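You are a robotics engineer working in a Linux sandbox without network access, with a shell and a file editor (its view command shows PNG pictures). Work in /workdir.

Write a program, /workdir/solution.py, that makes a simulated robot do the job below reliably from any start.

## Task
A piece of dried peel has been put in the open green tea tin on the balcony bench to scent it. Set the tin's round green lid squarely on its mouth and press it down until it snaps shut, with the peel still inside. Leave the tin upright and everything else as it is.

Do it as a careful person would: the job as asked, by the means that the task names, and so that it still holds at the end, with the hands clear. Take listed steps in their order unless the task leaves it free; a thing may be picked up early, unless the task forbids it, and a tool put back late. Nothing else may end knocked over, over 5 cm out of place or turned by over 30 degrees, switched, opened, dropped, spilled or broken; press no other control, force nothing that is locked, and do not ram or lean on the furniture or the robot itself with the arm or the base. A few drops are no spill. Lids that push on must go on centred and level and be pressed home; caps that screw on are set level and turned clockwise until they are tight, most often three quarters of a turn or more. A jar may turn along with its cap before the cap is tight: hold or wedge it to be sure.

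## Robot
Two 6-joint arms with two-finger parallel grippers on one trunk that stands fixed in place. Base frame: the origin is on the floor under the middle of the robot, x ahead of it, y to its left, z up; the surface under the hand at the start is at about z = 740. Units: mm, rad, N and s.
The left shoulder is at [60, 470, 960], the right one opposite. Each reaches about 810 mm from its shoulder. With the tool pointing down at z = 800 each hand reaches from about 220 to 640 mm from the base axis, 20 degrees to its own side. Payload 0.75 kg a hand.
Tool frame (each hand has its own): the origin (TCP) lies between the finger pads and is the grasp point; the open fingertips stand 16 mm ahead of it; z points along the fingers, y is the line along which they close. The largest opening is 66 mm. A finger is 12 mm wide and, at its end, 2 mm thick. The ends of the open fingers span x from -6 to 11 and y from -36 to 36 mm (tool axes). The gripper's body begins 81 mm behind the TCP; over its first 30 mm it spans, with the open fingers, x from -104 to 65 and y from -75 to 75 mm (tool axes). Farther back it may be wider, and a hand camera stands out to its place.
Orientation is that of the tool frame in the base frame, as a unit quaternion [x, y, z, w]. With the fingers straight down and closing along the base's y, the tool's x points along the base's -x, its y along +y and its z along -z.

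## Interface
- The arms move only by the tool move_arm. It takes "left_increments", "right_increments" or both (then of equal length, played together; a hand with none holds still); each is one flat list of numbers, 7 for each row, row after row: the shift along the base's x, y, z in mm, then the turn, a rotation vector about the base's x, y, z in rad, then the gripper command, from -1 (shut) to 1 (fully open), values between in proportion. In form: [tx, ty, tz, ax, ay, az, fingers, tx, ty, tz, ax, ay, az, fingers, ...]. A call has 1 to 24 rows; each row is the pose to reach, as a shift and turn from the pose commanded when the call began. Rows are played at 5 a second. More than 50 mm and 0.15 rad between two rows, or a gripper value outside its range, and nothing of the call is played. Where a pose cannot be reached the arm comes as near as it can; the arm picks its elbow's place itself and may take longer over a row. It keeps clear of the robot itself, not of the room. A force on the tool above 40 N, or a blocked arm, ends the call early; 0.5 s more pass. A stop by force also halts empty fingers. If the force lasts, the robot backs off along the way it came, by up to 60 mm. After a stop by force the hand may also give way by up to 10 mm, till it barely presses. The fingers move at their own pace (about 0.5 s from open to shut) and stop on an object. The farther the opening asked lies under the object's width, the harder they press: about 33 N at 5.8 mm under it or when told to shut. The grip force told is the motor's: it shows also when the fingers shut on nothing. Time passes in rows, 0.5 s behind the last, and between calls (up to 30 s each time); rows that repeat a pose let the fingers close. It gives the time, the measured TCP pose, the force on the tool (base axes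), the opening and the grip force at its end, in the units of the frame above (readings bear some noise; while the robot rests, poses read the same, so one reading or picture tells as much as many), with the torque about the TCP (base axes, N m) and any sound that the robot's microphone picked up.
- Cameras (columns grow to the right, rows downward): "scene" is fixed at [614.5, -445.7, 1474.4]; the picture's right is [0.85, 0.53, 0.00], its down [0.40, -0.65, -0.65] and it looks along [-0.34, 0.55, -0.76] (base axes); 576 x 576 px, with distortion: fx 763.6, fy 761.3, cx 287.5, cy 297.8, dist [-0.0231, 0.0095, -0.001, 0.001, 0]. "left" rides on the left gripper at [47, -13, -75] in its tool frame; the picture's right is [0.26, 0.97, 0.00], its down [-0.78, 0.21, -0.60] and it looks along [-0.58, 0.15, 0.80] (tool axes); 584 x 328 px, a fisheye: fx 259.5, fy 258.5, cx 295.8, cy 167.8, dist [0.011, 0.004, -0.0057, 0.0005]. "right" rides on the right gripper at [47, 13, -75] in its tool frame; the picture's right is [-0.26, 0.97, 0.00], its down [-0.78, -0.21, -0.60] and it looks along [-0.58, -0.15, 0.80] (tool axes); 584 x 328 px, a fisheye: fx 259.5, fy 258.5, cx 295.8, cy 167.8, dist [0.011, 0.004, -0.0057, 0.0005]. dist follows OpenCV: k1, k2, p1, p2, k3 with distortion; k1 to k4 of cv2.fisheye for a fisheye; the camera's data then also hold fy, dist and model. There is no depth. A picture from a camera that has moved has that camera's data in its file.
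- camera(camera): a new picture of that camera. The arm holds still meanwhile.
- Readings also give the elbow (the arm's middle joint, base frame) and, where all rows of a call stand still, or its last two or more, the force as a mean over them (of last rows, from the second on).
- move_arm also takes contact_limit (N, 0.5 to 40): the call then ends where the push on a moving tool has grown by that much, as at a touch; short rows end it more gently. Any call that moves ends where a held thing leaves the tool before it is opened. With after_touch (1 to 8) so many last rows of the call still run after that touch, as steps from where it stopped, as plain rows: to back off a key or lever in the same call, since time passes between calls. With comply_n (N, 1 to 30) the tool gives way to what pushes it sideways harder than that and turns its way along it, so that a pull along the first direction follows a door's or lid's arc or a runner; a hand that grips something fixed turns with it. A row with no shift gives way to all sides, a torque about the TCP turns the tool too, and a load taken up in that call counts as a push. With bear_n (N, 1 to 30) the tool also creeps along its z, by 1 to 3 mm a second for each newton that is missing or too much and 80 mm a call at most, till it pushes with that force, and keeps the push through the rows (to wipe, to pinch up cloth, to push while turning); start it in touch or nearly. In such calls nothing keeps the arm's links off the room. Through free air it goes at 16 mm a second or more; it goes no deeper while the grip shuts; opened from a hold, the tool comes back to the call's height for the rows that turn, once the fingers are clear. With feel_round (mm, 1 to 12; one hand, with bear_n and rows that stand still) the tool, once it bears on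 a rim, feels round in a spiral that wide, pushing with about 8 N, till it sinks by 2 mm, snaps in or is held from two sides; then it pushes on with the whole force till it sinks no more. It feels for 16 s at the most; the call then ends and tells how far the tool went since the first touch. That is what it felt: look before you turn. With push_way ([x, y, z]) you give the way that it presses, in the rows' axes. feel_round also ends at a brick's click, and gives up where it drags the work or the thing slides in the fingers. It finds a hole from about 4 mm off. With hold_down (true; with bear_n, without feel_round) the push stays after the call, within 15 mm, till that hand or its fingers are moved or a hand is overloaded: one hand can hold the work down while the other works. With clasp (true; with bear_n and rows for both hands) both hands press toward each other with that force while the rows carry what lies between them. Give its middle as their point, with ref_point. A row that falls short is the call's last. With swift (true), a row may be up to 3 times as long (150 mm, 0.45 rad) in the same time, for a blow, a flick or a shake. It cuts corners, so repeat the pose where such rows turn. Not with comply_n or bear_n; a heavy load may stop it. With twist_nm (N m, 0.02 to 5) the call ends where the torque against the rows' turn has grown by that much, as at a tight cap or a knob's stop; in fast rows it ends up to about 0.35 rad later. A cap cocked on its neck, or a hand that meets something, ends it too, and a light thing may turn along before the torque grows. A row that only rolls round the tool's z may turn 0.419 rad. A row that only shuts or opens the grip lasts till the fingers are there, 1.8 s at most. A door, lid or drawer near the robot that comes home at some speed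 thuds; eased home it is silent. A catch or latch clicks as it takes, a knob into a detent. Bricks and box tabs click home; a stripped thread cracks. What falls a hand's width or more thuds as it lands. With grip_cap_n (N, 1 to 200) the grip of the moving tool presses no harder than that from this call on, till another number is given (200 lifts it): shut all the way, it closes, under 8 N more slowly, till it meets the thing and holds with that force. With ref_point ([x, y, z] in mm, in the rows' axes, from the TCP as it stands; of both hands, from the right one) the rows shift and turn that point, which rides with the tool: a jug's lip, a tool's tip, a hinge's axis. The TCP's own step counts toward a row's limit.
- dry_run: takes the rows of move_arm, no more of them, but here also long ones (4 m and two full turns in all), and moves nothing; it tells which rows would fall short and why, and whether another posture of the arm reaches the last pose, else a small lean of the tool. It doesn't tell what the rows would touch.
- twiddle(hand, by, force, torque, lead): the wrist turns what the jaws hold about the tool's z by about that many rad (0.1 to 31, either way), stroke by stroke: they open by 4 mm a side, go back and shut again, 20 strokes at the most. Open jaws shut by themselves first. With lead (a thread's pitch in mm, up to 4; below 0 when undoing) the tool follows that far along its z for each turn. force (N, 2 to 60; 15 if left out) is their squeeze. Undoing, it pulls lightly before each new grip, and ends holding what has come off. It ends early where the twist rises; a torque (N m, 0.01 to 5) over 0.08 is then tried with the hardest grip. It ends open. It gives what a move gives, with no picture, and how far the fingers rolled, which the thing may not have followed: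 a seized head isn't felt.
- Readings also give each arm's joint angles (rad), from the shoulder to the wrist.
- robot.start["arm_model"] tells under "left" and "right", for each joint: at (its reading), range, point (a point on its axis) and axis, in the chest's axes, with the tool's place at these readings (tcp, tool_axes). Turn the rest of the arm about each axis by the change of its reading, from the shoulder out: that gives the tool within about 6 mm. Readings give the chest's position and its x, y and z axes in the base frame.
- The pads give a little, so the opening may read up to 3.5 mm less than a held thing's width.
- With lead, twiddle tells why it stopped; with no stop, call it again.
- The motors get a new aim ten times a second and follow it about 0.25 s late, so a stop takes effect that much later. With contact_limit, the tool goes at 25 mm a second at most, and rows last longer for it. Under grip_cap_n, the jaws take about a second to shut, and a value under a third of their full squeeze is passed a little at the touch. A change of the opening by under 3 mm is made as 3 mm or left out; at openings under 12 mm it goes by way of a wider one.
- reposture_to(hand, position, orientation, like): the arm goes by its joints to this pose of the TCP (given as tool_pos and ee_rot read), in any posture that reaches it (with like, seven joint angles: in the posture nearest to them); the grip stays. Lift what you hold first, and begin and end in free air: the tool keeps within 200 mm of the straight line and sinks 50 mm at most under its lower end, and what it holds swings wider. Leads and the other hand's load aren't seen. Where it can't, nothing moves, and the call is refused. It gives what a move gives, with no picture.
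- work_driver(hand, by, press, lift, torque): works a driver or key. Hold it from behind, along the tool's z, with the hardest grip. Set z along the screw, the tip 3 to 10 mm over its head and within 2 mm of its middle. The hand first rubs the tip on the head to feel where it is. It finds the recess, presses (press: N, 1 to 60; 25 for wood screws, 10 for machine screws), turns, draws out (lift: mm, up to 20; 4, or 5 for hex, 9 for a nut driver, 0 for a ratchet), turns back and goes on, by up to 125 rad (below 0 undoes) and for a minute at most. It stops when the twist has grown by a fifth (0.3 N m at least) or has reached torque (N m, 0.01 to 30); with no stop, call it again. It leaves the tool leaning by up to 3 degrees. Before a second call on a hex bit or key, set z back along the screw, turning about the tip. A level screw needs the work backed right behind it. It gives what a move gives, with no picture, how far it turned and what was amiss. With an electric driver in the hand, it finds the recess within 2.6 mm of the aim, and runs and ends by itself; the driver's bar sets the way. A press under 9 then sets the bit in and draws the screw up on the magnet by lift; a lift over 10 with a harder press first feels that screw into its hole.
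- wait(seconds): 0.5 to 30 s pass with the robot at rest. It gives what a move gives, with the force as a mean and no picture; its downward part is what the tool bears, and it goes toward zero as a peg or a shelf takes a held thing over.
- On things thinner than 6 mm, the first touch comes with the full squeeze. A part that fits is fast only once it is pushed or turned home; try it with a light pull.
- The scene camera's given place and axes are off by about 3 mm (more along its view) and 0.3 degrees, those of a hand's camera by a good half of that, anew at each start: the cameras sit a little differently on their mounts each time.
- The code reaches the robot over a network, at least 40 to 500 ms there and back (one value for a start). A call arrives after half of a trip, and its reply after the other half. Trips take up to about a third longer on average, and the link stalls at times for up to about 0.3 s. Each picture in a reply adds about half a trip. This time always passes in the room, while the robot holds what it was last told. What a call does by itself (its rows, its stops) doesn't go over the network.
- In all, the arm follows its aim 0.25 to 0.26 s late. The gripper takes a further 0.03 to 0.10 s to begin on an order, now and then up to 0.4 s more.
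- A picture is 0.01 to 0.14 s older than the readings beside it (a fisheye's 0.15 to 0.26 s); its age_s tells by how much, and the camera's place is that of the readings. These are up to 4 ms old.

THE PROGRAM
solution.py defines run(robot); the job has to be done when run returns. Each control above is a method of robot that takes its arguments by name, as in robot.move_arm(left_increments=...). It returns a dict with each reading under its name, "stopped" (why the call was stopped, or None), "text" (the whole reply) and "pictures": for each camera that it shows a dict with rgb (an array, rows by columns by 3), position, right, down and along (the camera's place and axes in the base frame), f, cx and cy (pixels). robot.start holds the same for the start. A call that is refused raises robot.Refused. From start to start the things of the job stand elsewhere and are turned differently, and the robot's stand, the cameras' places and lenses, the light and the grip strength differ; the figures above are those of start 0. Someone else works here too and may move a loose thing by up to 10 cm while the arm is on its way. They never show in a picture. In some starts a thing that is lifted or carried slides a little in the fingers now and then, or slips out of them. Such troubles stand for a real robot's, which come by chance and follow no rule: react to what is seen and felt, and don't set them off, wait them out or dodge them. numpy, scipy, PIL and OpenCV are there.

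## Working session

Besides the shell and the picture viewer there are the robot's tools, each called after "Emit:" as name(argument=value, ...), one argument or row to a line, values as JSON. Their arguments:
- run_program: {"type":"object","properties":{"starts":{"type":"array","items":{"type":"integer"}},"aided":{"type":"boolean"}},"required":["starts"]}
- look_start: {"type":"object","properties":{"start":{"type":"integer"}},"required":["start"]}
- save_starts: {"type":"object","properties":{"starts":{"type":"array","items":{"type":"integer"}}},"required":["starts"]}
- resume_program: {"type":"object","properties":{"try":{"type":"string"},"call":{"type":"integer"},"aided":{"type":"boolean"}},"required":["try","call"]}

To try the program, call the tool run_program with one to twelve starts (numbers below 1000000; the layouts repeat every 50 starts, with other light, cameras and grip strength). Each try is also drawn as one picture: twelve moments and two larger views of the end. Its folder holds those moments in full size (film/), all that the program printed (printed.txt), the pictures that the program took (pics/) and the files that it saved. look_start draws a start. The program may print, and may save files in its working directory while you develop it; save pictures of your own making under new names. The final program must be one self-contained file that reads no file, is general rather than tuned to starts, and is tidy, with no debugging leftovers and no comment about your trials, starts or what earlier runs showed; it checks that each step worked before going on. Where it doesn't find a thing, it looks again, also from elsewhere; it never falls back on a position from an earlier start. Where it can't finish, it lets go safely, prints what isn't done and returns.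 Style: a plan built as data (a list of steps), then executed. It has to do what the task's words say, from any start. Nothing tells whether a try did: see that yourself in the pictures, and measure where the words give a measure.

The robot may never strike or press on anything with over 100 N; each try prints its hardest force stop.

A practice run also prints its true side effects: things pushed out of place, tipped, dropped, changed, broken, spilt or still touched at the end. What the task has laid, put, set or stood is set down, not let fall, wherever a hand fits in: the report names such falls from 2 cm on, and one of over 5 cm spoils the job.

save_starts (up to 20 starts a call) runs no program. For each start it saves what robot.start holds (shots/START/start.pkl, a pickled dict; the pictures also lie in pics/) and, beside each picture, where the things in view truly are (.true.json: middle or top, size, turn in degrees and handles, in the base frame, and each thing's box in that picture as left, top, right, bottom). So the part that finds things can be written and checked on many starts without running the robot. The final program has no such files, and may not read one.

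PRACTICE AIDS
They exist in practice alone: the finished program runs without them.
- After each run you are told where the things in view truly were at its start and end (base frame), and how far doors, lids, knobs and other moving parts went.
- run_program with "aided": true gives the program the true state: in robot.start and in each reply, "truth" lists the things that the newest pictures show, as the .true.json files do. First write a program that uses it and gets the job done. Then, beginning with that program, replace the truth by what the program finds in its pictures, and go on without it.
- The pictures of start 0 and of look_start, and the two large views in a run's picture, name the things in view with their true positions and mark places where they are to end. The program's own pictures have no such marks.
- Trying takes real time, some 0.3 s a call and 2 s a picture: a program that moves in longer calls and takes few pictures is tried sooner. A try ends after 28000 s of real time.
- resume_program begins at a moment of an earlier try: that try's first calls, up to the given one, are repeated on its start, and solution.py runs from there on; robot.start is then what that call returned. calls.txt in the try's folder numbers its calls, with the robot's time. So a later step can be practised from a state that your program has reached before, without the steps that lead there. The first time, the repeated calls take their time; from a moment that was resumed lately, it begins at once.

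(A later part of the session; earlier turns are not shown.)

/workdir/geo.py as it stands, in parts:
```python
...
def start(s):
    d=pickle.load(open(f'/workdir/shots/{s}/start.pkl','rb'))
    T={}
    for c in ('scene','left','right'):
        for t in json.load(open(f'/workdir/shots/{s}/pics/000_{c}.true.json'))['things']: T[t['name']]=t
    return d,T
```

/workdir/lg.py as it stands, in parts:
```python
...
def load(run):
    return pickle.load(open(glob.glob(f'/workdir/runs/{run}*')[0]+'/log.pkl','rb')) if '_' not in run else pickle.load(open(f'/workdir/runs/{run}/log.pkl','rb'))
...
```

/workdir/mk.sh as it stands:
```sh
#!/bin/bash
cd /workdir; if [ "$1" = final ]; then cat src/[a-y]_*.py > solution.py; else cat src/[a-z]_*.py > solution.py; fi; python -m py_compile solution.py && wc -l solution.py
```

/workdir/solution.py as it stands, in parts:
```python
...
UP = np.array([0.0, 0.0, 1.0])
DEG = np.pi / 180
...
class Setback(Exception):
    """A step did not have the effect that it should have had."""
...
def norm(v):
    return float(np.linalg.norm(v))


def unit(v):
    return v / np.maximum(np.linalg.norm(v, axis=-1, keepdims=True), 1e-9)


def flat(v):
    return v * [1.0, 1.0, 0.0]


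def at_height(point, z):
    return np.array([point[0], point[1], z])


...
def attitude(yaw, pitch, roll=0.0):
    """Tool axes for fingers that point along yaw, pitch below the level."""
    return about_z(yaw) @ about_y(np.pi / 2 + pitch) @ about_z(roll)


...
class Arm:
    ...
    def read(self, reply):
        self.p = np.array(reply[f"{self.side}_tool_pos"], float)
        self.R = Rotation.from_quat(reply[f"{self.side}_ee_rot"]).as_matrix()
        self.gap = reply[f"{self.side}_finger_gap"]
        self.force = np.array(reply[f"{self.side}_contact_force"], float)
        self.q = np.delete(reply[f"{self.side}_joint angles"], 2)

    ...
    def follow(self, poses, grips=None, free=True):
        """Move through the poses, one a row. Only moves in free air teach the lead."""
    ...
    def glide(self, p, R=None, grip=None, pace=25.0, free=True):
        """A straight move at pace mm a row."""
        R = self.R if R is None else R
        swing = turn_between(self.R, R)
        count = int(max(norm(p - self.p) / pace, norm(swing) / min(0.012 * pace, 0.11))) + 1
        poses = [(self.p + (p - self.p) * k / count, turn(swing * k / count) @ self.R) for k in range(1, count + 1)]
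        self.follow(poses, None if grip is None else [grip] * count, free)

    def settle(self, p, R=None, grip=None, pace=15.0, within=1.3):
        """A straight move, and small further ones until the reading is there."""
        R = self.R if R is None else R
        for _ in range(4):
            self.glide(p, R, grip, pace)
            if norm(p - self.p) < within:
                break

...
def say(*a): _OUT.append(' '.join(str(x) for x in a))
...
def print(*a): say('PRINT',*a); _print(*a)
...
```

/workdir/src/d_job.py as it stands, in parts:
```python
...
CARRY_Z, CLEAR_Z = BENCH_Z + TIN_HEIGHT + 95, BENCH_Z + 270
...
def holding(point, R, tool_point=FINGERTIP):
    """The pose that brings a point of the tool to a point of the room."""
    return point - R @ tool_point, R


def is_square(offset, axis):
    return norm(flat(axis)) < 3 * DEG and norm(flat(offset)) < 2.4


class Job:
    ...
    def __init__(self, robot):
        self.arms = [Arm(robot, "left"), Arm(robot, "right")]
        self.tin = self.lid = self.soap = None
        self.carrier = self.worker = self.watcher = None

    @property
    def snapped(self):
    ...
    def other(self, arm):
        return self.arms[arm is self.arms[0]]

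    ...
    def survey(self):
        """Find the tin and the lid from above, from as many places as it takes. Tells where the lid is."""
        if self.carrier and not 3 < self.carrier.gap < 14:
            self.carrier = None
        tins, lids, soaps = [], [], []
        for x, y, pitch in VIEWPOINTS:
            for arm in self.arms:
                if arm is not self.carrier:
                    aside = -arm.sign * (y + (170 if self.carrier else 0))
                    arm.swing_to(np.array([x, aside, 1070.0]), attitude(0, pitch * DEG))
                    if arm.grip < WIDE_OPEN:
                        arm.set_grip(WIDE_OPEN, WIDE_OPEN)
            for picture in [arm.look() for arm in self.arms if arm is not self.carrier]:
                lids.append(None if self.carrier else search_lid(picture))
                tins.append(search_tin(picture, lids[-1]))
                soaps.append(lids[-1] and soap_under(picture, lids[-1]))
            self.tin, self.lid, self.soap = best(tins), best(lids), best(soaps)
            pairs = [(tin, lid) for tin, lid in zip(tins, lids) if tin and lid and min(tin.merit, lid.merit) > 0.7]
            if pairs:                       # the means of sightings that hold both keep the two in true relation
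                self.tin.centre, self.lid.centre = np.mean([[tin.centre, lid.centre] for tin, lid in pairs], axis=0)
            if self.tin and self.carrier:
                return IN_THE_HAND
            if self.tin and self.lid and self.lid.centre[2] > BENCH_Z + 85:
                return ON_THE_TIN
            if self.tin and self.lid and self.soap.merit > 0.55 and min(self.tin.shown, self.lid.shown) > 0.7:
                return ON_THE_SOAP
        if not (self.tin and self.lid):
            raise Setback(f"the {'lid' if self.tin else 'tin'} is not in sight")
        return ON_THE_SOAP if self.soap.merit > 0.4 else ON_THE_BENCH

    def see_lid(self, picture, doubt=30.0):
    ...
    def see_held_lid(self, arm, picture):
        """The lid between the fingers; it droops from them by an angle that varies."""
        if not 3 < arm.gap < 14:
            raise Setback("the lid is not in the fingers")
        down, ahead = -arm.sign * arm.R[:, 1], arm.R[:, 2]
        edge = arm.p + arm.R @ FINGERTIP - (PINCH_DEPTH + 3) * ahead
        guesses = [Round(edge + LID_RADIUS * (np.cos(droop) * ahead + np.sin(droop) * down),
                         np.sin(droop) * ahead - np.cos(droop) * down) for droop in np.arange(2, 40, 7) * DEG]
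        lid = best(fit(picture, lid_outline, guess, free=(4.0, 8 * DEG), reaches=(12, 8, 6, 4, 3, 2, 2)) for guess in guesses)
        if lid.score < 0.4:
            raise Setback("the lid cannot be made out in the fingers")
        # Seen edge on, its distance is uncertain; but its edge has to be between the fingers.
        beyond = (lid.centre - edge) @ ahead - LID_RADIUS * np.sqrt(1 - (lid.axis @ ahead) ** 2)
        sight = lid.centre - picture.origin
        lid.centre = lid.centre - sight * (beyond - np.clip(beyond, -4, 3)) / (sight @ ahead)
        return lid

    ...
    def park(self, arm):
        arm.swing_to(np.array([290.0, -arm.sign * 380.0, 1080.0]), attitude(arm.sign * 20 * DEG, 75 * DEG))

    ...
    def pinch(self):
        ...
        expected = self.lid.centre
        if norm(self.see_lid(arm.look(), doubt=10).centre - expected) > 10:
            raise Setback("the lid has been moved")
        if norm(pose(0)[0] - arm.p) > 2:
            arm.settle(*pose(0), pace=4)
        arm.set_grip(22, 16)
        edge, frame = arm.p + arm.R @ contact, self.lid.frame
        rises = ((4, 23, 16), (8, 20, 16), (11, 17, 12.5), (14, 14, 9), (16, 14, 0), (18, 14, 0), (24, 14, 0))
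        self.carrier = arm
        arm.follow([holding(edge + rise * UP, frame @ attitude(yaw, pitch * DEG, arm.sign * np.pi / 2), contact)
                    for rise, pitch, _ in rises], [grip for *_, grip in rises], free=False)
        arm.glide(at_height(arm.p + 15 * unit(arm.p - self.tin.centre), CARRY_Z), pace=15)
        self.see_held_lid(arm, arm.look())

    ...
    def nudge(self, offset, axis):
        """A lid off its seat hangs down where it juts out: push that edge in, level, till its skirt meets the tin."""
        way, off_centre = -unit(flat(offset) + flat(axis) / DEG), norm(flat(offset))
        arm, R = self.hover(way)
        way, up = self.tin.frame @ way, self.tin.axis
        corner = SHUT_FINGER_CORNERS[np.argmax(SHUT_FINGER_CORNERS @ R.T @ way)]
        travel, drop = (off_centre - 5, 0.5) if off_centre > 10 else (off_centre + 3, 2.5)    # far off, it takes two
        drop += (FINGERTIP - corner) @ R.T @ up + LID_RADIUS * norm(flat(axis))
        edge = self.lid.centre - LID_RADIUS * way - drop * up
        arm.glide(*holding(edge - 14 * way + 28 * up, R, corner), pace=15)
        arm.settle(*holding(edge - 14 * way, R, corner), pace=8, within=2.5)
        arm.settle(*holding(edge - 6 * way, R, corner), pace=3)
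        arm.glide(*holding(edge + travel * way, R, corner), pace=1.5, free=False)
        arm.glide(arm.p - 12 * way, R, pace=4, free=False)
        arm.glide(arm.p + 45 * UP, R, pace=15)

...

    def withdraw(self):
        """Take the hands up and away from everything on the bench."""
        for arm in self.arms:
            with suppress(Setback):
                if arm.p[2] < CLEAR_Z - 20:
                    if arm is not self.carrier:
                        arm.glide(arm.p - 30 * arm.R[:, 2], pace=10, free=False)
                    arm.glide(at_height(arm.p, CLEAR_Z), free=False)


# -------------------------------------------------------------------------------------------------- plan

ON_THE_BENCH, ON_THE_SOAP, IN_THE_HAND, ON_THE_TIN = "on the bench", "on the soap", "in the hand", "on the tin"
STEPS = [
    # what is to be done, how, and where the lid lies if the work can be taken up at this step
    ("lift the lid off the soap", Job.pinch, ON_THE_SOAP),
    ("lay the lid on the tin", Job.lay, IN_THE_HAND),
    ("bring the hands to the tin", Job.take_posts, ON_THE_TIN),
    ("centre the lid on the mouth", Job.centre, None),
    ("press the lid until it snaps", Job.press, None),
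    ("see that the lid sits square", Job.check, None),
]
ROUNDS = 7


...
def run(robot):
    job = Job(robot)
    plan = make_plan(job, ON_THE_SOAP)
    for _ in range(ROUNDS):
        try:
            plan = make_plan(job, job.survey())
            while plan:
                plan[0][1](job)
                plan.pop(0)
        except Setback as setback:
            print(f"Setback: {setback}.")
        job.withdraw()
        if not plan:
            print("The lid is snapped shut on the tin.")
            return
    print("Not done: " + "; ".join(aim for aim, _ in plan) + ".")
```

Emit:
run_program(
  starts=[21,22,23,24,25,26,27,28,29,30],
  aided=false,
)

```text
start 21: the program ran to its end; ended at 154 s after 104 calls; force stops 0; side effects: none; picture: runs/021_start21/film.png
truly, at the start (base frame, mm): green tea tin middle [530.0, -74.0, 803.0], turned 90.0 degrees; lid middle [510.0, 130.0, 777.0], turned 90.0 degrees; laundry soap middle [510.0, 130.0, 756.0], turned 90.0 degrees; clothes peg middle [350.0, -354.0, 745.0], turned 120.0 degrees; iron heat dial middle [430.0, 445.0, 819.0], turned to 0.0 degrees (shut 0.0, open 270.0); iron middle [430.0, 430.0, 816.0], turned 90.0 degrees; clothes peg middle [604.0, -314.0, 749.0], turned 89.0 degrees; soaked bean cup middle [350.0, -490.0, 783.0], turned 90.0 degrees; mill water cup middle [460.0, -470.0, 783.0], turned 90.0 degrees; clothes peg middle [629.0, -319.0, 749.0], turned 90.0 degrees; clothes peg middle [604.0, -385.0, 749.0], turned 91.0 degrees
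truly, at the end (base frame, mm): green tea tin middle [529.0, -73.0, 803.0], turned 91.0 degrees; lid middle [529.0, -73.0, 866.0], turned 61.0 degrees; laundry soap middle [509.0, 130.0, 756.0], turned 89.0 degrees; clothes peg middle [350.0, -354.0, 745.0], turned 120.0 degrees; clothes peg middle [604.0, -314.0, 749.0], turned 89.0 degrees; clothes peg middle [629.0, -319.0, 749.0], turned 90.0 degrees; clothes peg middle [655.0, -321.0, 749.0], turned 91.0 degrees; clothes peg middle [604.0, -385.0, 749.0], turned 91.0 degrees; iron heat dial middle [430.0, 445.0, 819.0], turned to 0.0 degrees (shut 0.0, open 270.0); clothes peg middle [680.0, -315.0, 749.0], turned 90.0 degrees; clothes peg middle [629.0, -387.0, 749.0], turned 92.0 degrees; peg basket middle [650.0, -384.0, 765.0], turned 90.0 degrees; soaked bean cup middle [350.0, -490.0, 783.0], turned 90.0 degrees; iron middle [430.0, 430.0, 816.0], turned 90.0 degrees; clothes peg middle [655.0, -393.0, 749.0], turned 88.0 degrees; spring onion pot middle [730.0, 270.0, 919.0], turned 90.0 degrees
truly, parts that move: iron heat dial turns from 0 (shut) to 270 (open) degrees: 0 at the start, 0 to 0 on the way, 0 at the end
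The lid is snapped shut on the tin.
END t=154 cpu 18 nudges 3 surveys 1

start 22: the program ran to its end; ended at 126 s after 72 calls; force stops 0; side effects: none; picture: runs/021_start22/film.png
truly, at the start (base frame, mm): green tea tin middle [480.0, -131.0, 803.0], turned 90.0 degrees; lid middle [460.0, 80.0, 777.0], turned 90.0 degrees; laundry soap middle [460.0, 80.0, 756.0], turned 90.0 degrees; clothes peg middle [300.0, -411.0, 745.0], turned 120.0 degrees; dried peel middle [480.0, -131.0, 749.0], turned 90.0 degrees; iron heat dial middle [380.0, 395.0, 819.0], turned to 0.0 degrees (shut 0.0, open 270.0); clothes peg middle [554.0, -371.0, 749.0], turned 89.0 degrees; mill water cup middle [410.0, -520.0, 783.0], turned 90.0 degrees; soaked bean cup middle [300.0, -540.0, 783.0], turned 90.0 degrees; clothes peg middle [579.0, -376.0, 749.0], turned 90.0 degrees; iron middle [380.0, 380.0, 816.0], turned 90.0 degrees; clothes peg middle [554.0, -442.0, 749.0], turned 91.0 degrees; clothes peg middle [605.0, -378.0, 749.0], turned 91.0 degrees
truly, at the end (base frame, mm): green tea tin middle [480.0, -131.0, 803.0], turned 90.0 degrees; lid middle [480.0, -131.0, 866.0], turned 51.0 degrees; laundry soap middle [458.0, 80.0, 756.0], turned 90.0 degrees; clothes peg middle [300.0, -411.0, 745.0], turned 120.0 degrees; clothes peg middle [554.0, -371.0, 749.0], turned 89.0 degrees; clothes peg middle [579.0, -376.0, 749.0], turned 90.0 degrees; clothes peg middle [605.0, -378.0, 749.0], turned 91.0 degrees; iron heat dial middle [380.0, 395.0, 819.0], turned to 0.0 degrees (shut 0.0, open 270.0); clothes peg middle [554.0, -442.0, 749.0], turned 91.0 degrees; clothes peg middle [630.0, -372.0, 749.0], turned 90.0 degrees; clothes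 peg middle [580.0, -443.0, 749.0], turned 92.0 degrees; soaked bean cup middle [300.0, -540.0, 783.0], turned 90.0 degrees; peg basket middle [600.0, -441.0, 765.0], turned 90.0 degrees; iron middle [380.0, 380.0, 816.0], turned 90.0 degrees; spring onion pot middle [680.0, 220.0, 919.0], turned 90.0 degrees; clothes peg middle [605.0, -450.0, 749.0], turned 88.0 degrees
truly, parts that move: iron heat dial turns from 0 (shut) to 270 (open) degrees: 0 at the start, 0 to 0 on the way, 0 at the end
The lid is snapped shut on the tin.
END t=126 cpu 15 nudges 1 surveys 1

start 23: the program ran to its end; ended at 137 s after 87 calls; force stops 0; side effects: none; picture: runs/021_start23/film.png
truly, at the start (base frame, mm): green tea tin middle [480.0, -132.0, 803.0], turned 90.0 degrees; lid middle [460.0, 80.0, 777.0], turned 90.0 degrees; laundry soap middle [460.0, 80.0, 756.0], turned 90.0 degrees; dried peel middle [480.0, -132.0, 749.0], turned 90.0 degrees; iron heat dial middle [380.0, 395.0, 819.0], turned to 0.0 degrees (shut 0.0, open 270.0); clothes peg middle [300.0, -412.0, 745.0], turned 120.0 degrees; iron middle [380.0, 380.0, 816.0], turned 90.0 degrees
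truly, at the end (base frame, mm): green tea tin middle [479.0, -133.0, 803.0], turned 91.0 degrees; lid middle [479.0, -133.0, 866.0], turned 66.0 degrees; laundry soap middle [459.0, 80.0, 756.0], turned 89.0 degrees; clothes peg middle [300.0, -412.0, 745.0], turned 120.0 degrees; clothes peg middle [554.0, -372.0, 749.0], turned 89.0 degrees; clothes peg middle [579.0, -377.0, 749.0], turned 90.0 degrees; clothes peg middle [605.0, -379.0, 749.0], turned 91.0 degrees; clothes peg middle [554.0, -443.0, 749.0], turned 91.0 degrees; clothes peg middle [630.0, -373.0, 749.0], turned 90.0 degrees; clothes peg middle [580.0, -444.0, 749.0], turned 92.0 degrees; peg basket middle [600.0, -442.0, 765.0], turned 90.0 degrees; soaked bean cup middle [300.0, -540.0, 783.0], turned 90.0 degrees; spring onion pot middle [680.0, 220.0, 919.0], turned 90.0 degrees; iron middle [380.0, 380.0, 816.0], turned 90.0 degrees; clothes peg middle [605.0, -451.0, 749.0], turned 88.0 degrees; clothes peg middle [631.0, -444.0, 749.0], turned 92.0 degrees
truly, parts that move: iron heat dial turns from 0 (shut) to 270 (open) degrees: 0 at the start, 0 to 0 on the way, 0 at the end
The lid is snapped shut on the tin.
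END t=137 cpu 18 nudges 2 surveys 1

start 24: the program ran to its end; ended at 129 s after 85 calls; force stops 0; side effects: none; picture: runs/021_start24/film.png
truly, at the start (base frame, mm): green tea tin middle [480.0, -126.0, 803.0], turned 90.0 degrees; lid middle [460.0, 80.0, 777.0], turned 90.0 degrees; laundry soap middle [460.0, 80.0, 756.0], turned 90.0 degrees; clothes peg middle [300.0, -406.0, 745.0], turned 120.0 degrees; clothes peg middle [554.0, -366.0, 749.0], turned 89.0 degrees; iron heat dial middle [380.0, 395.0, 819.0], turned to 0.0 degrees (shut 0.0, open 270.0); clothes peg middle [579.0, -371.0, 749.0], turned 90.0 degrees; iron middle [380.0, 380.0, 816.0], turned 90.0 degrees; clothes peg middle [605.0, -373.0, 749.0], turned 91.0 degrees; clothes peg middle [630.0, -367.0, 749.0], turned 90.0 degrees; mill water cup middle [410.0, -520.0, 783.0], turned 90.0 degrees; spring onion pot middle [680.0, 220.0, 919.0], turned 90.0 degrees; clothes peg middle [579.0, -439.0, 749.0], turned 92.0 degrees; peg basket middle [600.0, -436.0, 765.0], turned 90.0 degrees; soaked bean cup middle [300.0, -540.0, 783.0], turned 90.0 degrees
truly, at the end (base frame, mm): green tea tin middle [480.0, -126.0, 803.0], turned 90.0 degrees; lid middle [480.0, -126.0, 866.0], turned 52.0 degrees; laundry soap middle [459.0, 80.0, 756.0], turned 90.0 degrees; clothes peg middle [300.0, -406.0, 745.0], turned 120.0 degrees; clothes peg middle [554.0, -366.0, 749.0], turned 89.0 degrees; clothes peg middle [579.0, -371.0, 749.0], turned 90.0 degrees; clothes peg middle [605.0, -373.0, 749.0], turned 91.0 degrees; clothes peg middle [554.0, -437.0, 749.0], turned 91.0 degrees; clothes peg middle [630.0, -367.0, 749.0], turned 90.0 degrees; clothes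 peg middle [579.0, -439.0, 749.0], turned 92.0 degrees; iron middle [380.0, 380.0, 816.0], turned 90.0 degrees; peg basket middle [600.0, -436.0, 765.0], turned 90.0 degrees; spring onion pot middle [680.0, 220.0, 919.0], turned 90.0 degrees; soaked bean cup middle [300.0, -540.0, 783.0], turned 90.0 degrees; clothes peg middle [605.0, -445.0, 749.0], turned 88.0 degrees; clothes peg middle [631.0, -439.0, 749.0], turned 92.0 degrees
truly, parts that move: iron heat dial turns from 0 (shut) to 270 (open) degrees: 0 at the start, 0 to 0 on the way, 0 at the end
The lid is snapped shut on the tin.
END t=129 cpu 18 nudges 2 surveys 1

start 25: the program ran to its end; ended at 177 s after 119 calls; force stops 0; side effects: none; picture: runs/021_start25/film.png
truly, at the start (base frame, mm): green tea tin middle [480.0, -36.0, 803.0], turned 90.0 degrees; lid middle [460.0, 80.0, 777.0], turned 90.0 degrees; laundry soap middle [460.0, 80.0, 756.0], turned 90.0 degrees; iron heat dial middle [380.0, 395.0, 819.0], turned to 0.0 degrees (shut 0.0, open 270.0); dried peel middle [480.0, -36.0, 749.0], turned 90.0 degrees; iron middle [380.0, 380.0, 816.0], turned 90.0 degrees; clothes peg middle [300.0, -316.0, 745.0], turned 120.0 degrees; spring onion pot middle [680.0, 220.0, 919.0], turned 90.0 degrees; clothes peg middle [554.0, -276.0, 749.0], turned 89.0 degrees; clothes peg middle [579.0, -281.0, 749.0], turned 90.0 degrees
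truly, at the end (base frame, mm): green tea tin middle [480.0, -36.0, 803.0], turned 90.0 degrees; lid middle [480.0, -36.0, 866.0], turned 82.0 degrees; laundry soap middle [459.0, 80.0, 756.0], turned 90.0 degrees; iron heat dial middle [380.0, 395.0, 819.0], turned to 0.0 degrees (shut 0.0, open 270.0); clothes peg middle [529.0, -290.0, 749.0], turned 89.0 degrees; clothes peg middle [300.0, -316.0, 745.0], turned 120.0 degrees; clothes peg middle [554.0, -276.0, 749.0], turned 89.0 degrees; iron middle [380.0, 380.0, 816.0], turned 90.0 degrees; clothes peg middle [579.0, -281.0, 749.0], turned 90.0 degrees; clothes peg middle [605.0, -283.0, 749.0], turned 91.0 degrees; clothes peg middle [528.0, -358.0, 749.0], turned 90.0 degrees; clothes peg middle [554.0, -347.0, 749.0], turned 91.0 degrees; clothes peg middle [630.0, -277.0, 749.0], turned 90.0 degrees; clothes peg middle [580.0, -348.0, 749.0], turned 92.0 degrees; peg basket middle [600.0, -346.0, 765.0], turned 90.0 degrees; clothes peg middle [605.0, -355.0, 749.0], turned 88.0 degrees
truly, parts that move: iron heat dial turns from 0 (shut) to 270 (open) degrees: 0 at the start, 0 to 0 on the way, 0 at the end
The lid is snapped shut on the tin.
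END t=177 cpu 22 nudges 3 surveys 1

start 26: the program ran to its end; ended at 147 s after 97 calls; force stops 0; side effects: none; picture: runs/021_start26/film.png
truly, at the start (base frame, mm): green tea tin middle [435.0, -70.0, 803.0], turned 90.0 degrees; lid middle [460.0, 80.0, 777.0], turned 90.0 degrees; laundry soap middle [460.0, 80.0, 756.0], turned 90.0 degrees; iron heat dial middle [380.0, 395.0, 819.0], turned to 0.0 degrees (shut 0.0, open 270.0); iron middle [380.0, 380.0, 816.0], turned 90.0 degrees; clothes peg middle [255.0, -350.0, 745.0], turned 120.0 degrees; spring onion pot middle [680.0, 220.0, 919.0], turned 90.0 degrees; clothes peg middle [484.0, -324.0, 749.0], turned 89.0 degrees; clothes peg middle [509.0, -310.0, 749.0], turned 89.0 degrees
truly, at the end (base frame, mm): green tea tin middle [433.0, -68.0, 803.0], turned 88.0 degrees; lid middle [433.0, -68.0, 866.0], turned 70.0 degrees; laundry soap middle [459.0, 80.0, 756.0], turned 89.0 degrees; clothes peg middle [484.0, -324.0, 749.0], turned 89.0 degrees; clothes peg middle [255.0, -350.0, 745.0], turned 120.0 degrees; clothes peg middle [509.0, -310.0, 749.0], turned 89.0 degrees; clothes peg middle [534.0, -315.0, 749.0], turned 90.0 degrees; iron middle [380.0, 380.0, 816.0], turned 90.0 degrees; clothes peg middle [560.0, -317.0, 749.0], turned 91.0 degrees; clothes peg middle [483.0, -392.0, 749.0], turned 90.0 degrees; clothes peg middle [509.0, -381.0, 749.0], turned 91.0 degrees; clothes peg middle [585.0, -311.0, 749.0], turned 90.0 degrees; clothes peg middle [534.0, -383.0, 749.0], turned 92.0 degrees; peg basket middle [555.0, -380.0, 765.0], turned 90.0 degrees; clothes peg middle [560.0, -389.0, 749.0], turned 88.0 degrees; clothes peg middle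 [586.0, -383.0, 749.0], turned 92.0 degrees
truly, parts that move: iron heat dial turns from 0 (shut) to 270 (open) degrees: 0 at the start, 0 to 0 on the way, 0 at the end
The lid is snapped shut on the tin.
END t=147 cpu 22 nudges 3 surveys 1

start 27: the program ran to its end; ended at 151 s after 100 calls; force stops 0; side effects: none; picture: runs/021_start27/film.png
truly, at the start (base frame, mm): green tea tin middle [480.0, -151.0, 803.0], turned 90.0 degrees; lid middle [460.0, 80.0, 777.0], turned 90.0 degrees; laundry soap middle [460.0, 80.0, 756.0], turned 90.0 degrees; clothes peg middle [300.0, -431.0, 745.0], turned 120.0 degrees; clothes peg middle [529.0, -405.0, 749.0], turned 89.0 degrees; clothes peg middle [554.0, -391.0, 749.0], turned 89.0 degrees; mill water cup middle [410.0, -520.0, 783.0], turned 90.0 degrees; clothes peg middle [579.0, -396.0, 749.0], turned 90.0 degrees; clothes peg middle [605.0, -398.0, 749.0], turned 91.0 degrees; soaked bean cup middle [300.0, -540.0, 783.0], turned 90.0 degrees; clothes peg middle [554.0, -462.0, 749.0], turned 91.0 degrees; clothes peg middle [630.0, -392.0, 749.0], turned 90.0 degrees; clothes peg middle [579.0, -464.0, 749.0], turned 92.0 degrees; iron heat dial middle [380.0, 395.0, 819.0], turned to 0.0 degrees (shut 0.0, open 270.0); peg basket middle [600.0, -461.0, 765.0], turned 90.0 degrees; clothes peg middle [605.0, -470.0, 749.0], turned 88.0 degrees
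truly, at the end (base frame, mm): green tea tin middle [476.0, -152.0, 803.0], turned 91.0 degrees; lid middle [476.0, -152.0, 866.0], turned 69.0 degrees; laundry soap middle [460.0, 80.0, 756.0], turned 90.0 degrees; clothes peg middle [300.0, -431.0, 745.0], turned 120.0 degrees; clothes peg middle [554.0, -391.0, 749.0], turned 89.0 degrees; clothes peg middle [579.0, -396.0, 749.0], turned 90.0 degrees; mill water cup middle [410.0, -520.0, 783.0], turned 90.0 degrees; clothes peg middle [605.0, -398.0, 749.0], turned 91.0 degrees; clothes peg middle [554.0, -462.0, 749.0], turned 91.0 degrees; soaked bean cup middle [300.0, -540.0, 783.0], turned 90.0 degrees; clothes peg middle [630.0, -392.0, 749.0], turned 90.0 degrees; clothes peg middle [579.0, -464.0, 749.0], turned 92.0 degrees; iron heat dial middle [380.0, 395.0, 819.0], turned to 0.0 degrees (shut 0.0, open 270.0); peg basket middle [600.0, -461.0, 765.0], turned 90.0 degrees; clothes peg middle [605.0, -470.0, 749.0], turned 88.0 degrees; spring onion pot middle [680.0, 220.0, 919.0], turned 90.0 degrees
truly, parts that move: iron heat dial turns from 0 (shut) to 270 (open) degrees: 0 at the start, 0 to 0 on the way, 0 at the end
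The lid is snapped shut on the tin.
END t=151 cpu 20 nudges 3 surveys 1

start 28: the program ran to its end; ended at 130 s after 88 calls; force stops 0; side effects: none; picture: runs/021_start28/film.png
truly, at the start (base frame, mm): green tea tin middle [480.0, -141.0, 803.0], turned 90.0 degrees; lid middle [460.0, 80.0, 777.0], turned 90.0 degrees; laundry soap middle [460.0, 80.0, 756.0], turned 90.0 degrees; iron heat dial middle [380.0, 395.0, 819.0], turned to 0.0 degrees (shut 0.0, open 270.0); iron middle [380.0, 380.0, 816.0], turned 90.0 degrees; clothes peg middle [300.0, -421.0, 745.0], turned 120.0 degrees; spring onion pot middle [680.0, 220.0, 919.0], turned 90.0 degrees
truly, at the end (base frame, mm): green tea tin middle [482.0, -141.0, 803.0], turned 91.0 degrees; lid middle [482.0, -141.0, 866.0], turned 50.0 degrees; laundry soap middle [458.0, 80.0, 756.0], turned 89.0 degrees; clothes peg middle [300.0, -421.0, 745.0], turned 120.0 degrees; clothes peg middle [554.0, -381.0, 749.0], turned 89.0 degrees; clothes peg middle [579.0, -386.0, 749.0], turned 90.0 degrees; clothes peg middle [605.0, -388.0, 749.0], turned 91.0 degrees; iron heat dial middle [380.0, 395.0, 819.0], turned to 0.0 degrees (shut 0.0, open 270.0); clothes peg middle [554.0, -452.0, 749.0], turned 91.0 degrees; clothes peg middle [630.0, -382.0, 749.0], turned 90.0 degrees; clothes peg middle [580.0, -453.0, 749.0], turned 92.0 degrees; soaked bean cup middle [300.0, -540.0, 783.0], turned 90.0 degrees; spring onion pot middle [680.0, 220.0, 919.0], turned 90.0 degrees; peg basket middle [600.0, -451.0, 765.0], turned 90.0 degrees; iron middle [380.0, 380.0, 816.0], turned 90.0 degrees; clothes peg middle [605.0, -460.0, 749.0], turned 88.0 degrees
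truly, parts that move: iron heat dial turns from 0 (shut) to 270 (open) degrees: 0 at the start, 0 to 0 on the way, 0 at the end
The lid is snapped shut on the tin.
END t=130 cpu 17 nudges 2 surveys 1

start 29: the program ran to its end; ended at 166 s after 82 calls; force stops 0; side effects: none; picture: runs/021_start29/film.png
truly, at the start (base frame, mm): green tea tin middle [530.0, -127.0, 803.0], turned 90.0 degrees; rice bowl middle [330.0, -620.0, 768.0], turned -90.0 degrees; lid middle [510.0, 130.0, 777.0], turned 90.0 degrees; laundry soap middle [510.0, 130.0, 756.0], turned 90.0 degrees; soaked bean cup middle [350.0, -490.0, 783.0], turned 90.0 degrees; stone bean mill runner stone middle [550.0, -1007.0, 941.0], turned to 0.0 degrees (shut 0.0, open 360.0); mill water cup middle [460.0, -470.0, 783.0], turned 90.0 degrees; dried peel middle [530.0, -127.0, 749.0], turned 90.0 degrees; stone bean mill middle [522.0, -1015.0, 906.0], turned -90.0 degrees; iron heat dial middle [430.0, 445.0, 819.0], turned to 0.0 degrees (shut 0.0, open 270.0); iron middle [430.0, 430.0, 816.0], turned 90.0 degrees; clothes peg middle [350.0, -407.0, 745.0], turned 120.0 degrees
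truly, at the end (base frame, mm): green tea tin middle [530.0, -127.0, 803.0], turned 90.0 degrees; lid middle [530.0, -127.0, 866.0], turned 42.0 degrees; laundry soap middle [509.0, 130.0, 756.0], turned 90.0 degrees; clothes peg middle [350.0, -407.0, 745.0], turned 120.0 degrees; clothes peg middle [579.0, -381.0, 749.0], turned 89.0 degrees; mill water cup middle [460.0, -470.0, 783.0], turned 90.0 degrees; clothes peg middle [604.0, -367.0, 749.0], turned 89.0 degrees; clothes peg middle [629.0, -372.0, 749.0], turned 90.0 degrees; soaked bean cup middle [350.0, -490.0, 783.0], turned 90.0 degrees; clothes peg middle [655.0, -374.0, 749.0], turned 91.0 degrees; clothes peg middle [604.0, -438.0, 749.0], turned 91.0 degrees; clothes peg middle [680.0, -368.0, 749.0], turned 90.0 degrees; clothes peg middle [629.0, -440.0, 749.0], turned 92.0 degrees; peg basket middle [650.0, -437.0, 765.0], turned 90.0 degrees; clothes peg middle [655.0, -446.0, 749.0], turned 88.0 degrees; clothes peg middle [681.0, -440.0, 749.0], turned 92.0 degrees
truly, parts that move: stone bean mill runner stone turns from 0 (shut) to 360 (open) degrees: 0 at the start, 0 to 0 on the way, 0 at the end; iron heat dial turns from 0 (shut) to 270 (open) degrees: 0 at the start, 0 to 0 on the way, 0 at the end
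The lid is snapped shut on the tin.
END t=165 cpu 18 nudges 2 surveys 1

start 30: the program ran to its end; ended at 186 s after 110 calls; force stops 0; side effects: none; picture: runs/021_start30/film.png
truly, at the start (base frame, mm): green tea tin middle [480.0, -227.0, 803.0], turned 90.0 degrees; lid middle [460.0, 30.0, 777.0], turned 90.0 degrees; laundry soap middle [460.0, 30.0, 756.0], turned 90.0 degrees; mill water cup middle [410.0, -570.0, 783.0], turned 90.0 degrees; clothes peg middle [529.0, -481.0, 749.0], turned 89.0 degrees; clothes peg middle [554.0, -467.0, 749.0], turned 89.0 degrees; clothes peg middle [579.0, -472.0, 749.0], turned 90.0 degrees; clothes peg middle [300.0, -507.0, 745.0], turned 120.0 degrees; iron heat dial middle [380.0, 345.0, 819.0], turned to 0.0 degrees (shut 0.0, open 270.0); clothes peg middle [528.0, -549.0, 749.0], turned 90.0 degrees; clothes peg middle [605.0, -474.0, 749.0], turned 91.0 degrees; clothes peg middle [554.0, -538.0, 749.0], turned 91.0 degrees; soaked bean cup middle [300.0, -590.0, 783.0], turned 90.0 degrees; clothes peg middle [630.0, -468.0, 749.0], turned 90.0 degrees; clothes peg middle [579.0, -540.0, 749.0], turned 92.0 degrees; peg basket middle [600.0, -537.0, 765.0], turned 90.0 degrees
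truly, at the end (base frame, mm): green tea tin middle [484.0, -224.0, 803.0], turned 90.0 degrees; lid middle [484.0, -224.0, 866.0], turned 74.0 degrees; laundry soap middle [458.0, 29.0, 756.0], turned 91.0 degrees; clothes peg middle [300.0, -507.0, 745.0], turned 120.0 degrees; clothes peg middle [554.0, -467.0, 749.0], turned 89.0 degrees; mill water cup middle [410.0, -570.0, 783.0], turned 90.0 degrees; clothes peg middle [579.0, -472.0, 749.0], turned 90.0 degrees; clothes peg middle [605.0, -474.0, 749.0], turned 91.0 degrees; clothes peg middle [554.0, -538.0, 749.0], turned 91.0 degrees; clothes peg middle [630.0, -468.0, 749.0], turned 90.0 degrees; clothes peg middle [579.0, -540.0, 749.0], turned 92.0 degrees; iron heat dial middle [380.0, 345.0, 819.0], turned to 0.0 degrees (shut 0.0, open 270.0); peg basket middle [600.0, -537.0, 765.0], turned 90.0 degrees; spring onion pot middle [680.0, 170.0, 919.0], turned 90.0 degrees; clothes peg middle [605.0, -546.0, 749.0], turned 88.0 degrees; iron middle [380.0, 330.0, 816.0], turned 90.0 degrees
truly, parts that move: iron heat dial turns from 0 (shut) to 270 (open) degrees: 0 at the start, 0 to 0 on the way, 0 at the end
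The lid is snapped shut on the tin.
END t=186 cpu 18 nudges 3 surveys 1
```

```bash
cd /workdir && cp -r src src_v021; for r in 019_start{5,12,15,16,17,18,19,20,21,22} 021_start{21,22,23,24,25,26,27,28,29,30}; do echo "$r $(grep ' held' runs/$r/trace.txt | sed -E 's/ +held [0-9]+ //; s/\] \[[^]]*\] s([0-9.]+) v[0-9.]+ gap ([0-9.]+).*/|\1|\2]/; s/ +/ /g' | sed -n '1p;$p' | tr '\n' ' ') seat $(grep -m1 measure_seat runs/$r/trace.txt | sed -E 's/.*\(\) //; s/ t=.*//; s/ +/ /g')"; done
```

```text
019_start5 [ 3.1 1.7 50.7|0.96|7.6] [ 2.6 1.6 48.2|0.92|7.6]  seat ([-12.2 3.7 3.2],[-8.4 1.7])
019_start12 [ 2.3 1.8 47.1|0.98|8.0] [ 2.1 1.5 48.4|0.95|8.0]  seat ([-11.7 8.8 3.7],[-7.9 5.2])
019_start15 [-0.7 9.6 49.4|0.87|6.5] [-1.6 9.9 50.4|0.91|6.5]  seat ([-19.2 15.7 3.4],[-9.3 6.3])
019_start16 [ 1.5 -9.9 51. |0.90|7.0] [ -1.2 -10.8 50.9|0.91|7.0]  seat ([-25.2 3.3 2.4],[-10.9 0.8])
019_start17 [ 0.9 1.4 46.8|0.89|7.7] [ 0.8 1.8 47.4|0.97|7.7]  seat ([-12.3 6.6 3.4],[-8.3 3.7])
019_start18 [ 0.6 15.8 49. |0.85|7.5] [ 1.6 16.3 47.1|0.91|7.5]  seat ([-21.3 9.9 2.6],[-10.1 3.1])
019_start19 [ 1.6 12.3 47.7|0.86|6.6] [ 2. 12.5 49. |0.87|6.6]  seat ([-24.6 11.3 4. ],[-9.9 4.2])
019_start20 [-0.8 0.5 52. |0.94|8.6] [-0.8 0.4 50.2|0.91|8.6]  seat ([-9.4 -0.5 1.9],[-7.9 -1.1])
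019_start21 [ 1.8 11.1 49.7|0.98|6.0] [ 1.9 9.5 51.3|1.00|6.0]  seat ([-20.9 11.3 4.2],[-9.3 5.6])
019_start22 [ 3.9 10. 51.1|0.92|6.5] [ 2.8 10.6 50.8|0.98|6.5]  seat ([-15.7 12.4 2.9],[-8. 5.3])
021_start21 [ 1.4 3.9 47.7|0.98|7.5] [ 0.5 9.2 51.4|0.88|7.0]  seat ([-17.4 8.1 4.1],[-8.8 4. ])
021_start22 [ 1.7 3. 47.9|0.95|7.6] [ 2.7 3.4 48.5|0.84|7.3]  seat ([-12.3 8.6 3.2],[-7.9 4.6])
021_start23 [ 0.1 18.4 46.8|0.86|7.4] [-0.1 18.5 47.9|0.89|7.4]  seat ([-19.2 13.6 3.3],[-7.8 6.5])
021_start24 [ 0. 16.9 47.8|0.89|7.6] [ 0. 16.9 47.7|0.88|7.6]  seat ([-22.9 10.8 2.5],[-10.3 4.5])
021_start25 [ 1.8 3.8 47.2|0.98|7.7] [ 2. 4.2 50.3|0.91|7.5]  seat ([-12.2 3.9 3.4],[-8.6 2.2])
021_start26 [ 2.1 1.4 46.9|0.97|7.7] [ 2.3 1.6 46.5|0.96|7.7]  seat ([-11.6 6.6 3.5],[-8.4 3.5])
021_start27 [ 1.9 15.2 49.3|0.90|7.3] [ 1.4 15.8 49. |0.92|7.6]  seat ([-17. 14.2 3.3],[-7.2 5.9])
021_start28 [-1.3 8.5 50.9|0.86|6.8] [-1.9 9.5 50.9|0.87|6.8]  seat ([-18.8 11.2 3.2],[-9.9 5.4])
021_start29 [ 1. 3.2 47.9|0.82|7.7] [-2.2 4.4 51.8|0.94|7.7]  seat ([-14.3 7.7 3.8],[-8.4 4.1])
021_start30 [ 3.8 -5.1 51.3|0.91|7.3] [ -0. -10.2 48.3|0.87|6.6]  seat ([-24.6 2.1 3.5],[-11.2 0.5])
```

View /workdir/runs/021_start30/film.png

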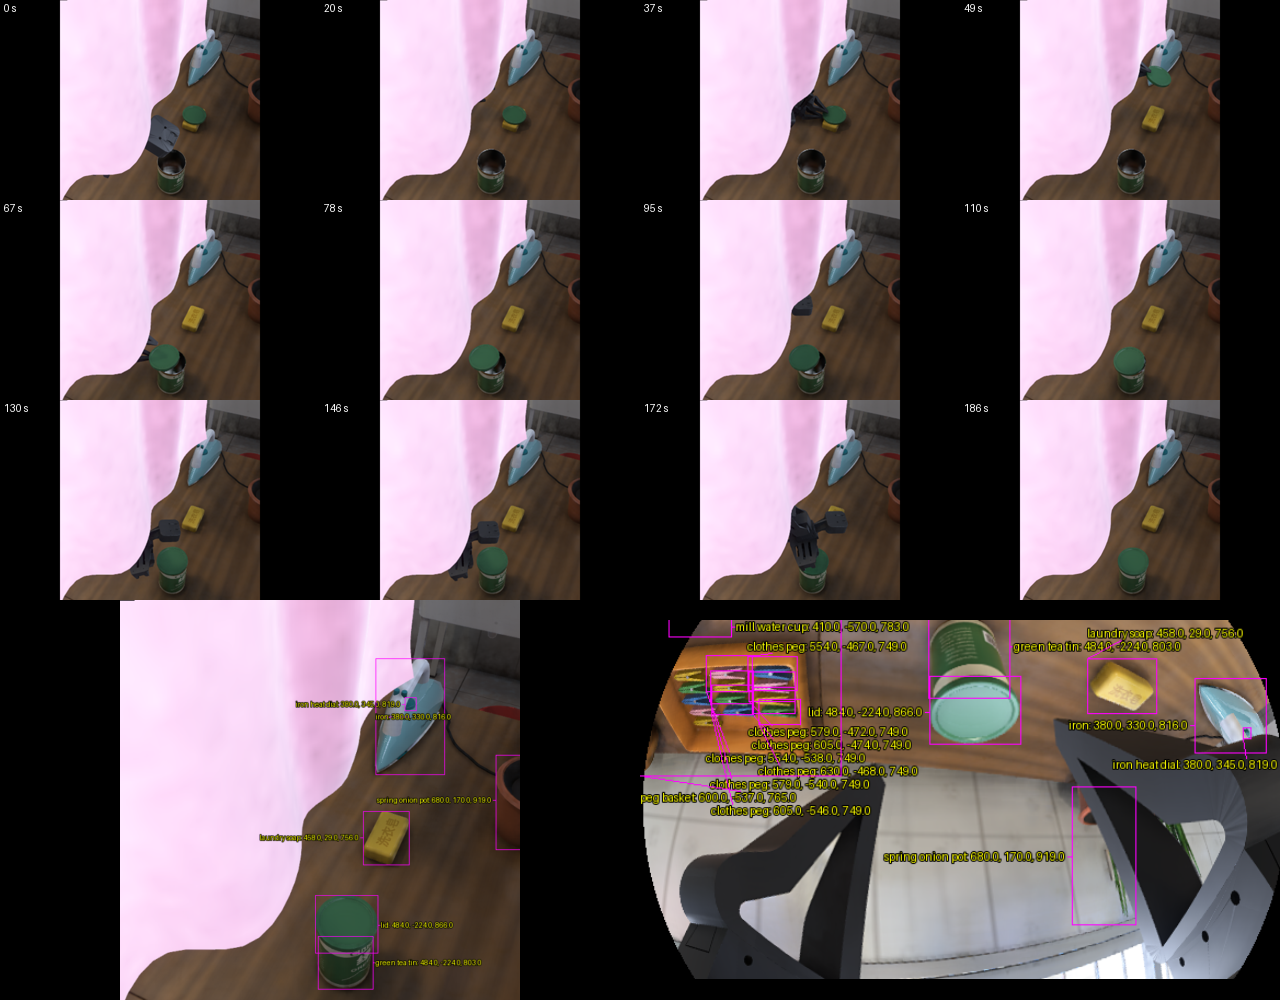

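```bash
cd /workdir && python - <<'E'
p='src/d_job.py'; s=open(p).read()
s=s.replace('''        self.carrier = self.worker = self.watcher = None
''','''        self.carrier = self.worker = self.watcher = None
        self.lift = []                      # the poses through which the lid was lifted
''')
s=s.replace('''        if self.carrier and not 3 < self.carrier.gap < 14:
            self.carrier = None
        tins,''','''        tins,''')
s=s.replace('''        return ON_THE_SOAP if self.soap.merit > 0.4 else ON_THE_BENCH
''','''        if self.soap.merit < 0.4:
            raise Setback("the lid lies off the soap, where no finger can get under it")
        return ON_THE_SOAP
''')
s=s.replace('''        if not 3 < arm.gap < 14:
            raise Setback("the lid is not in the fingers")''','''        if not grips_lid(arm):
            raise Setback("the lid is not in the fingers")''')
s=s.replace('''def is_square(offset, axis):''','''def grips_lid(arm):
    return arm.grip == 0 and 3 < arm.gap < 14


def is_square(offset, axis):''')
old=s[s.index("        self.carrier = arm\n"):s.index("        arm.glide(at_height(arm.p + 15 * unit(")]
new='''        self.lift = [holding(edge + rise * UP, frame @ attitude(yaw, pitch * DEG, arm.sign * np.pi / 2), contact)
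                     for rise, pitch, _ in rises]
        self.carrier = arm
        arm.follow(self.lift, [grip for *_, grip in rises], free=False)
'''
s=s.replace(old,new)
old=s[s.index("    def withdraw(self):"):s.index("# -------------------------------------------------------------------------------------------------- plan")]
new='''    def withdraw(self):
        """Take the hands up and away from everything on the bench."""
        if self.carrier and not grips_lid(self.carrier):
            self.carrier = None
        for arm in self.arms:
            if arm.p[2] < CLEAR_Z - 20:
                with suppress(Setback):
                    if arm is not self.carrier:
                        arm.glide(arm.p - 30 * arm.R[:, 2], pace=10, free=False)
                with suppress(Setback):
                    arm.glide(at_height(arm.p, CLEAR_Z), free=False)

    def put_back(self):
        """Set the lid down on the soap again, the way that it was lifted."""
        arm, (p, R) = self.carrier, self.lift[-1]
        self.park(self.other(arm))
        arm.glide(at_height(p, CLEAR_Z), R, pace=18)
        arm.settle(p + 15 * UP, R)
        arm.follow(self.lift[::-1], np.linspace(0, 26, len(self.lift)), free=False)
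        arm.glide(arm.p - 9 * UP, grip=36, pace=3, free=False)
        arm.glide(arm.p - 25 * unit(flat(arm.R[:, 2])), pace=5, free=False)


'''
s=s.replace(old,new)
s=s.replace('''        way, off_centre = -unit(flat(offset) + flat(axis) / DEG), norm(flat(offset))
''','''        way, off_centre = -unit(flat(offset) + flat(axis) / DEG), norm(flat(offset))
''')
old=s[s.index('ON_THE_BENCH, ON_THE_SOAP, IN_THE_HAND'):s.index("STEPS = [")]
s=s.replace(old,'ON_THE_SOAP, IN_THE_HAND, ON_THE_TIN = "on the soap", "in the hand", "on the tin"\n')
s=s.replace('''    print("Not done: "''','''    if job.carrier:
        with suppress(Setback):
            job.put_back()
        job.withdraw()
    print("Not done: "''')
open(p,'w').write(s)
E
cat > src_faults.py <<'E'

# ======== DEV FAULTS
def _fail_once(name, when=lambda *a: True, times=1):
    f=getattr(Job,name); left=[times]
    def g(s,*a,**k):
        if left[0] and when(s,*a):
            left[0]-=1; say('INJECT',name); raise Setback('injected '+name)
        return f(s,*a,**k)
    setattr(Job,name,g)
def _after(name, action):
    f=getattr(Job,name); left=[1]
    def g(s,*a,**k):
        r=f(s,*a,**k)
        if left[0]: left[0]=0; say('INJECT after',name); action(s)
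        return r
    g.__name__=name; setattr(Job,name,g)
def _shift(name,v):
    def f(s): getattr(s,name).centre=getattr(s,name).centre+np.array(v,float)
    return f
_FAULTS={
 31:lambda:_after('survey',_shift('tin',[40,-90,0])),
 32:lambda:_after('survey',_shift('lid',[-70,60,0])),
 33:lambda:_fail_once('see_tin',lambda s,p,c,*d:s.carrier and s.carrier.p[2]<905),
 34:lambda:_fail_once('see_tin',lambda s,p,c,*d:s.carrier,7),
 35:lambda:_fail_once('see_lid',lambda s,p,*d:not s.carrier and not s.worker and norm(p.tcp-s.lid.centre)<58),
 36:lambda:_after('survey',_shift('tin',[-90,30,0])),
}
_run2=run
def run(robot):
    k=min(_KEYS,key=lambda k:norm(np.array(_KEYS[k])-np.r_[robot.start['left_tool_pos'],robot.start['right_tool_pos']]))
    _FAULTS[k](); print('fault',k)
    STEPS[:]=[(a,getattr(Job,f.__name__),c) for a,f,c in STEPS]
    _run2(robot)
E
cat > mkf.sh <<'E'
#!/bin/bash
cd /workdir; ./mk.sh; cat src_faults.py >> solution.py; python - >> solution.py <<'F'
import pickle,re
ks=[int(k) for k in re.findall(r'^ (\d+):lambda',open('src_faults.py').read(),re.M)]
D={k:pickle.load(open(f'shots/{k}/start.pkl','rb')) for k in ks}
print('_KEYS=',{k:[float(x) for x in [*d['left_tool_pos'],*d['right_tool_pos']]] for k,d in D.items()})
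F
python -m py_compile solution.py
E
chmod +x mkf.sh; ./mkf.sh; tail -1 solution.py
```

```text
1126 solution.py
_KEYS= {31: [346.3, 74.9, 1025.1, 451.4, -310.4, 1026.1], 32: [343.5, 89.0, 1012.6, 371.8, -191.1, 1002.8], 33: [342.6, 88.2, 971.8, 404.5, -228.9, 1000.2], 34: [339.9, 100.3, 1038.1, 303.3, -183.0, 1088.4], 35: [399.4, 246.3, 1011.7, 340.5, -94.4, 971.5], 36: [345.2, 77.0, 971.9, 387.5, -320.8, 1060.9]}
```

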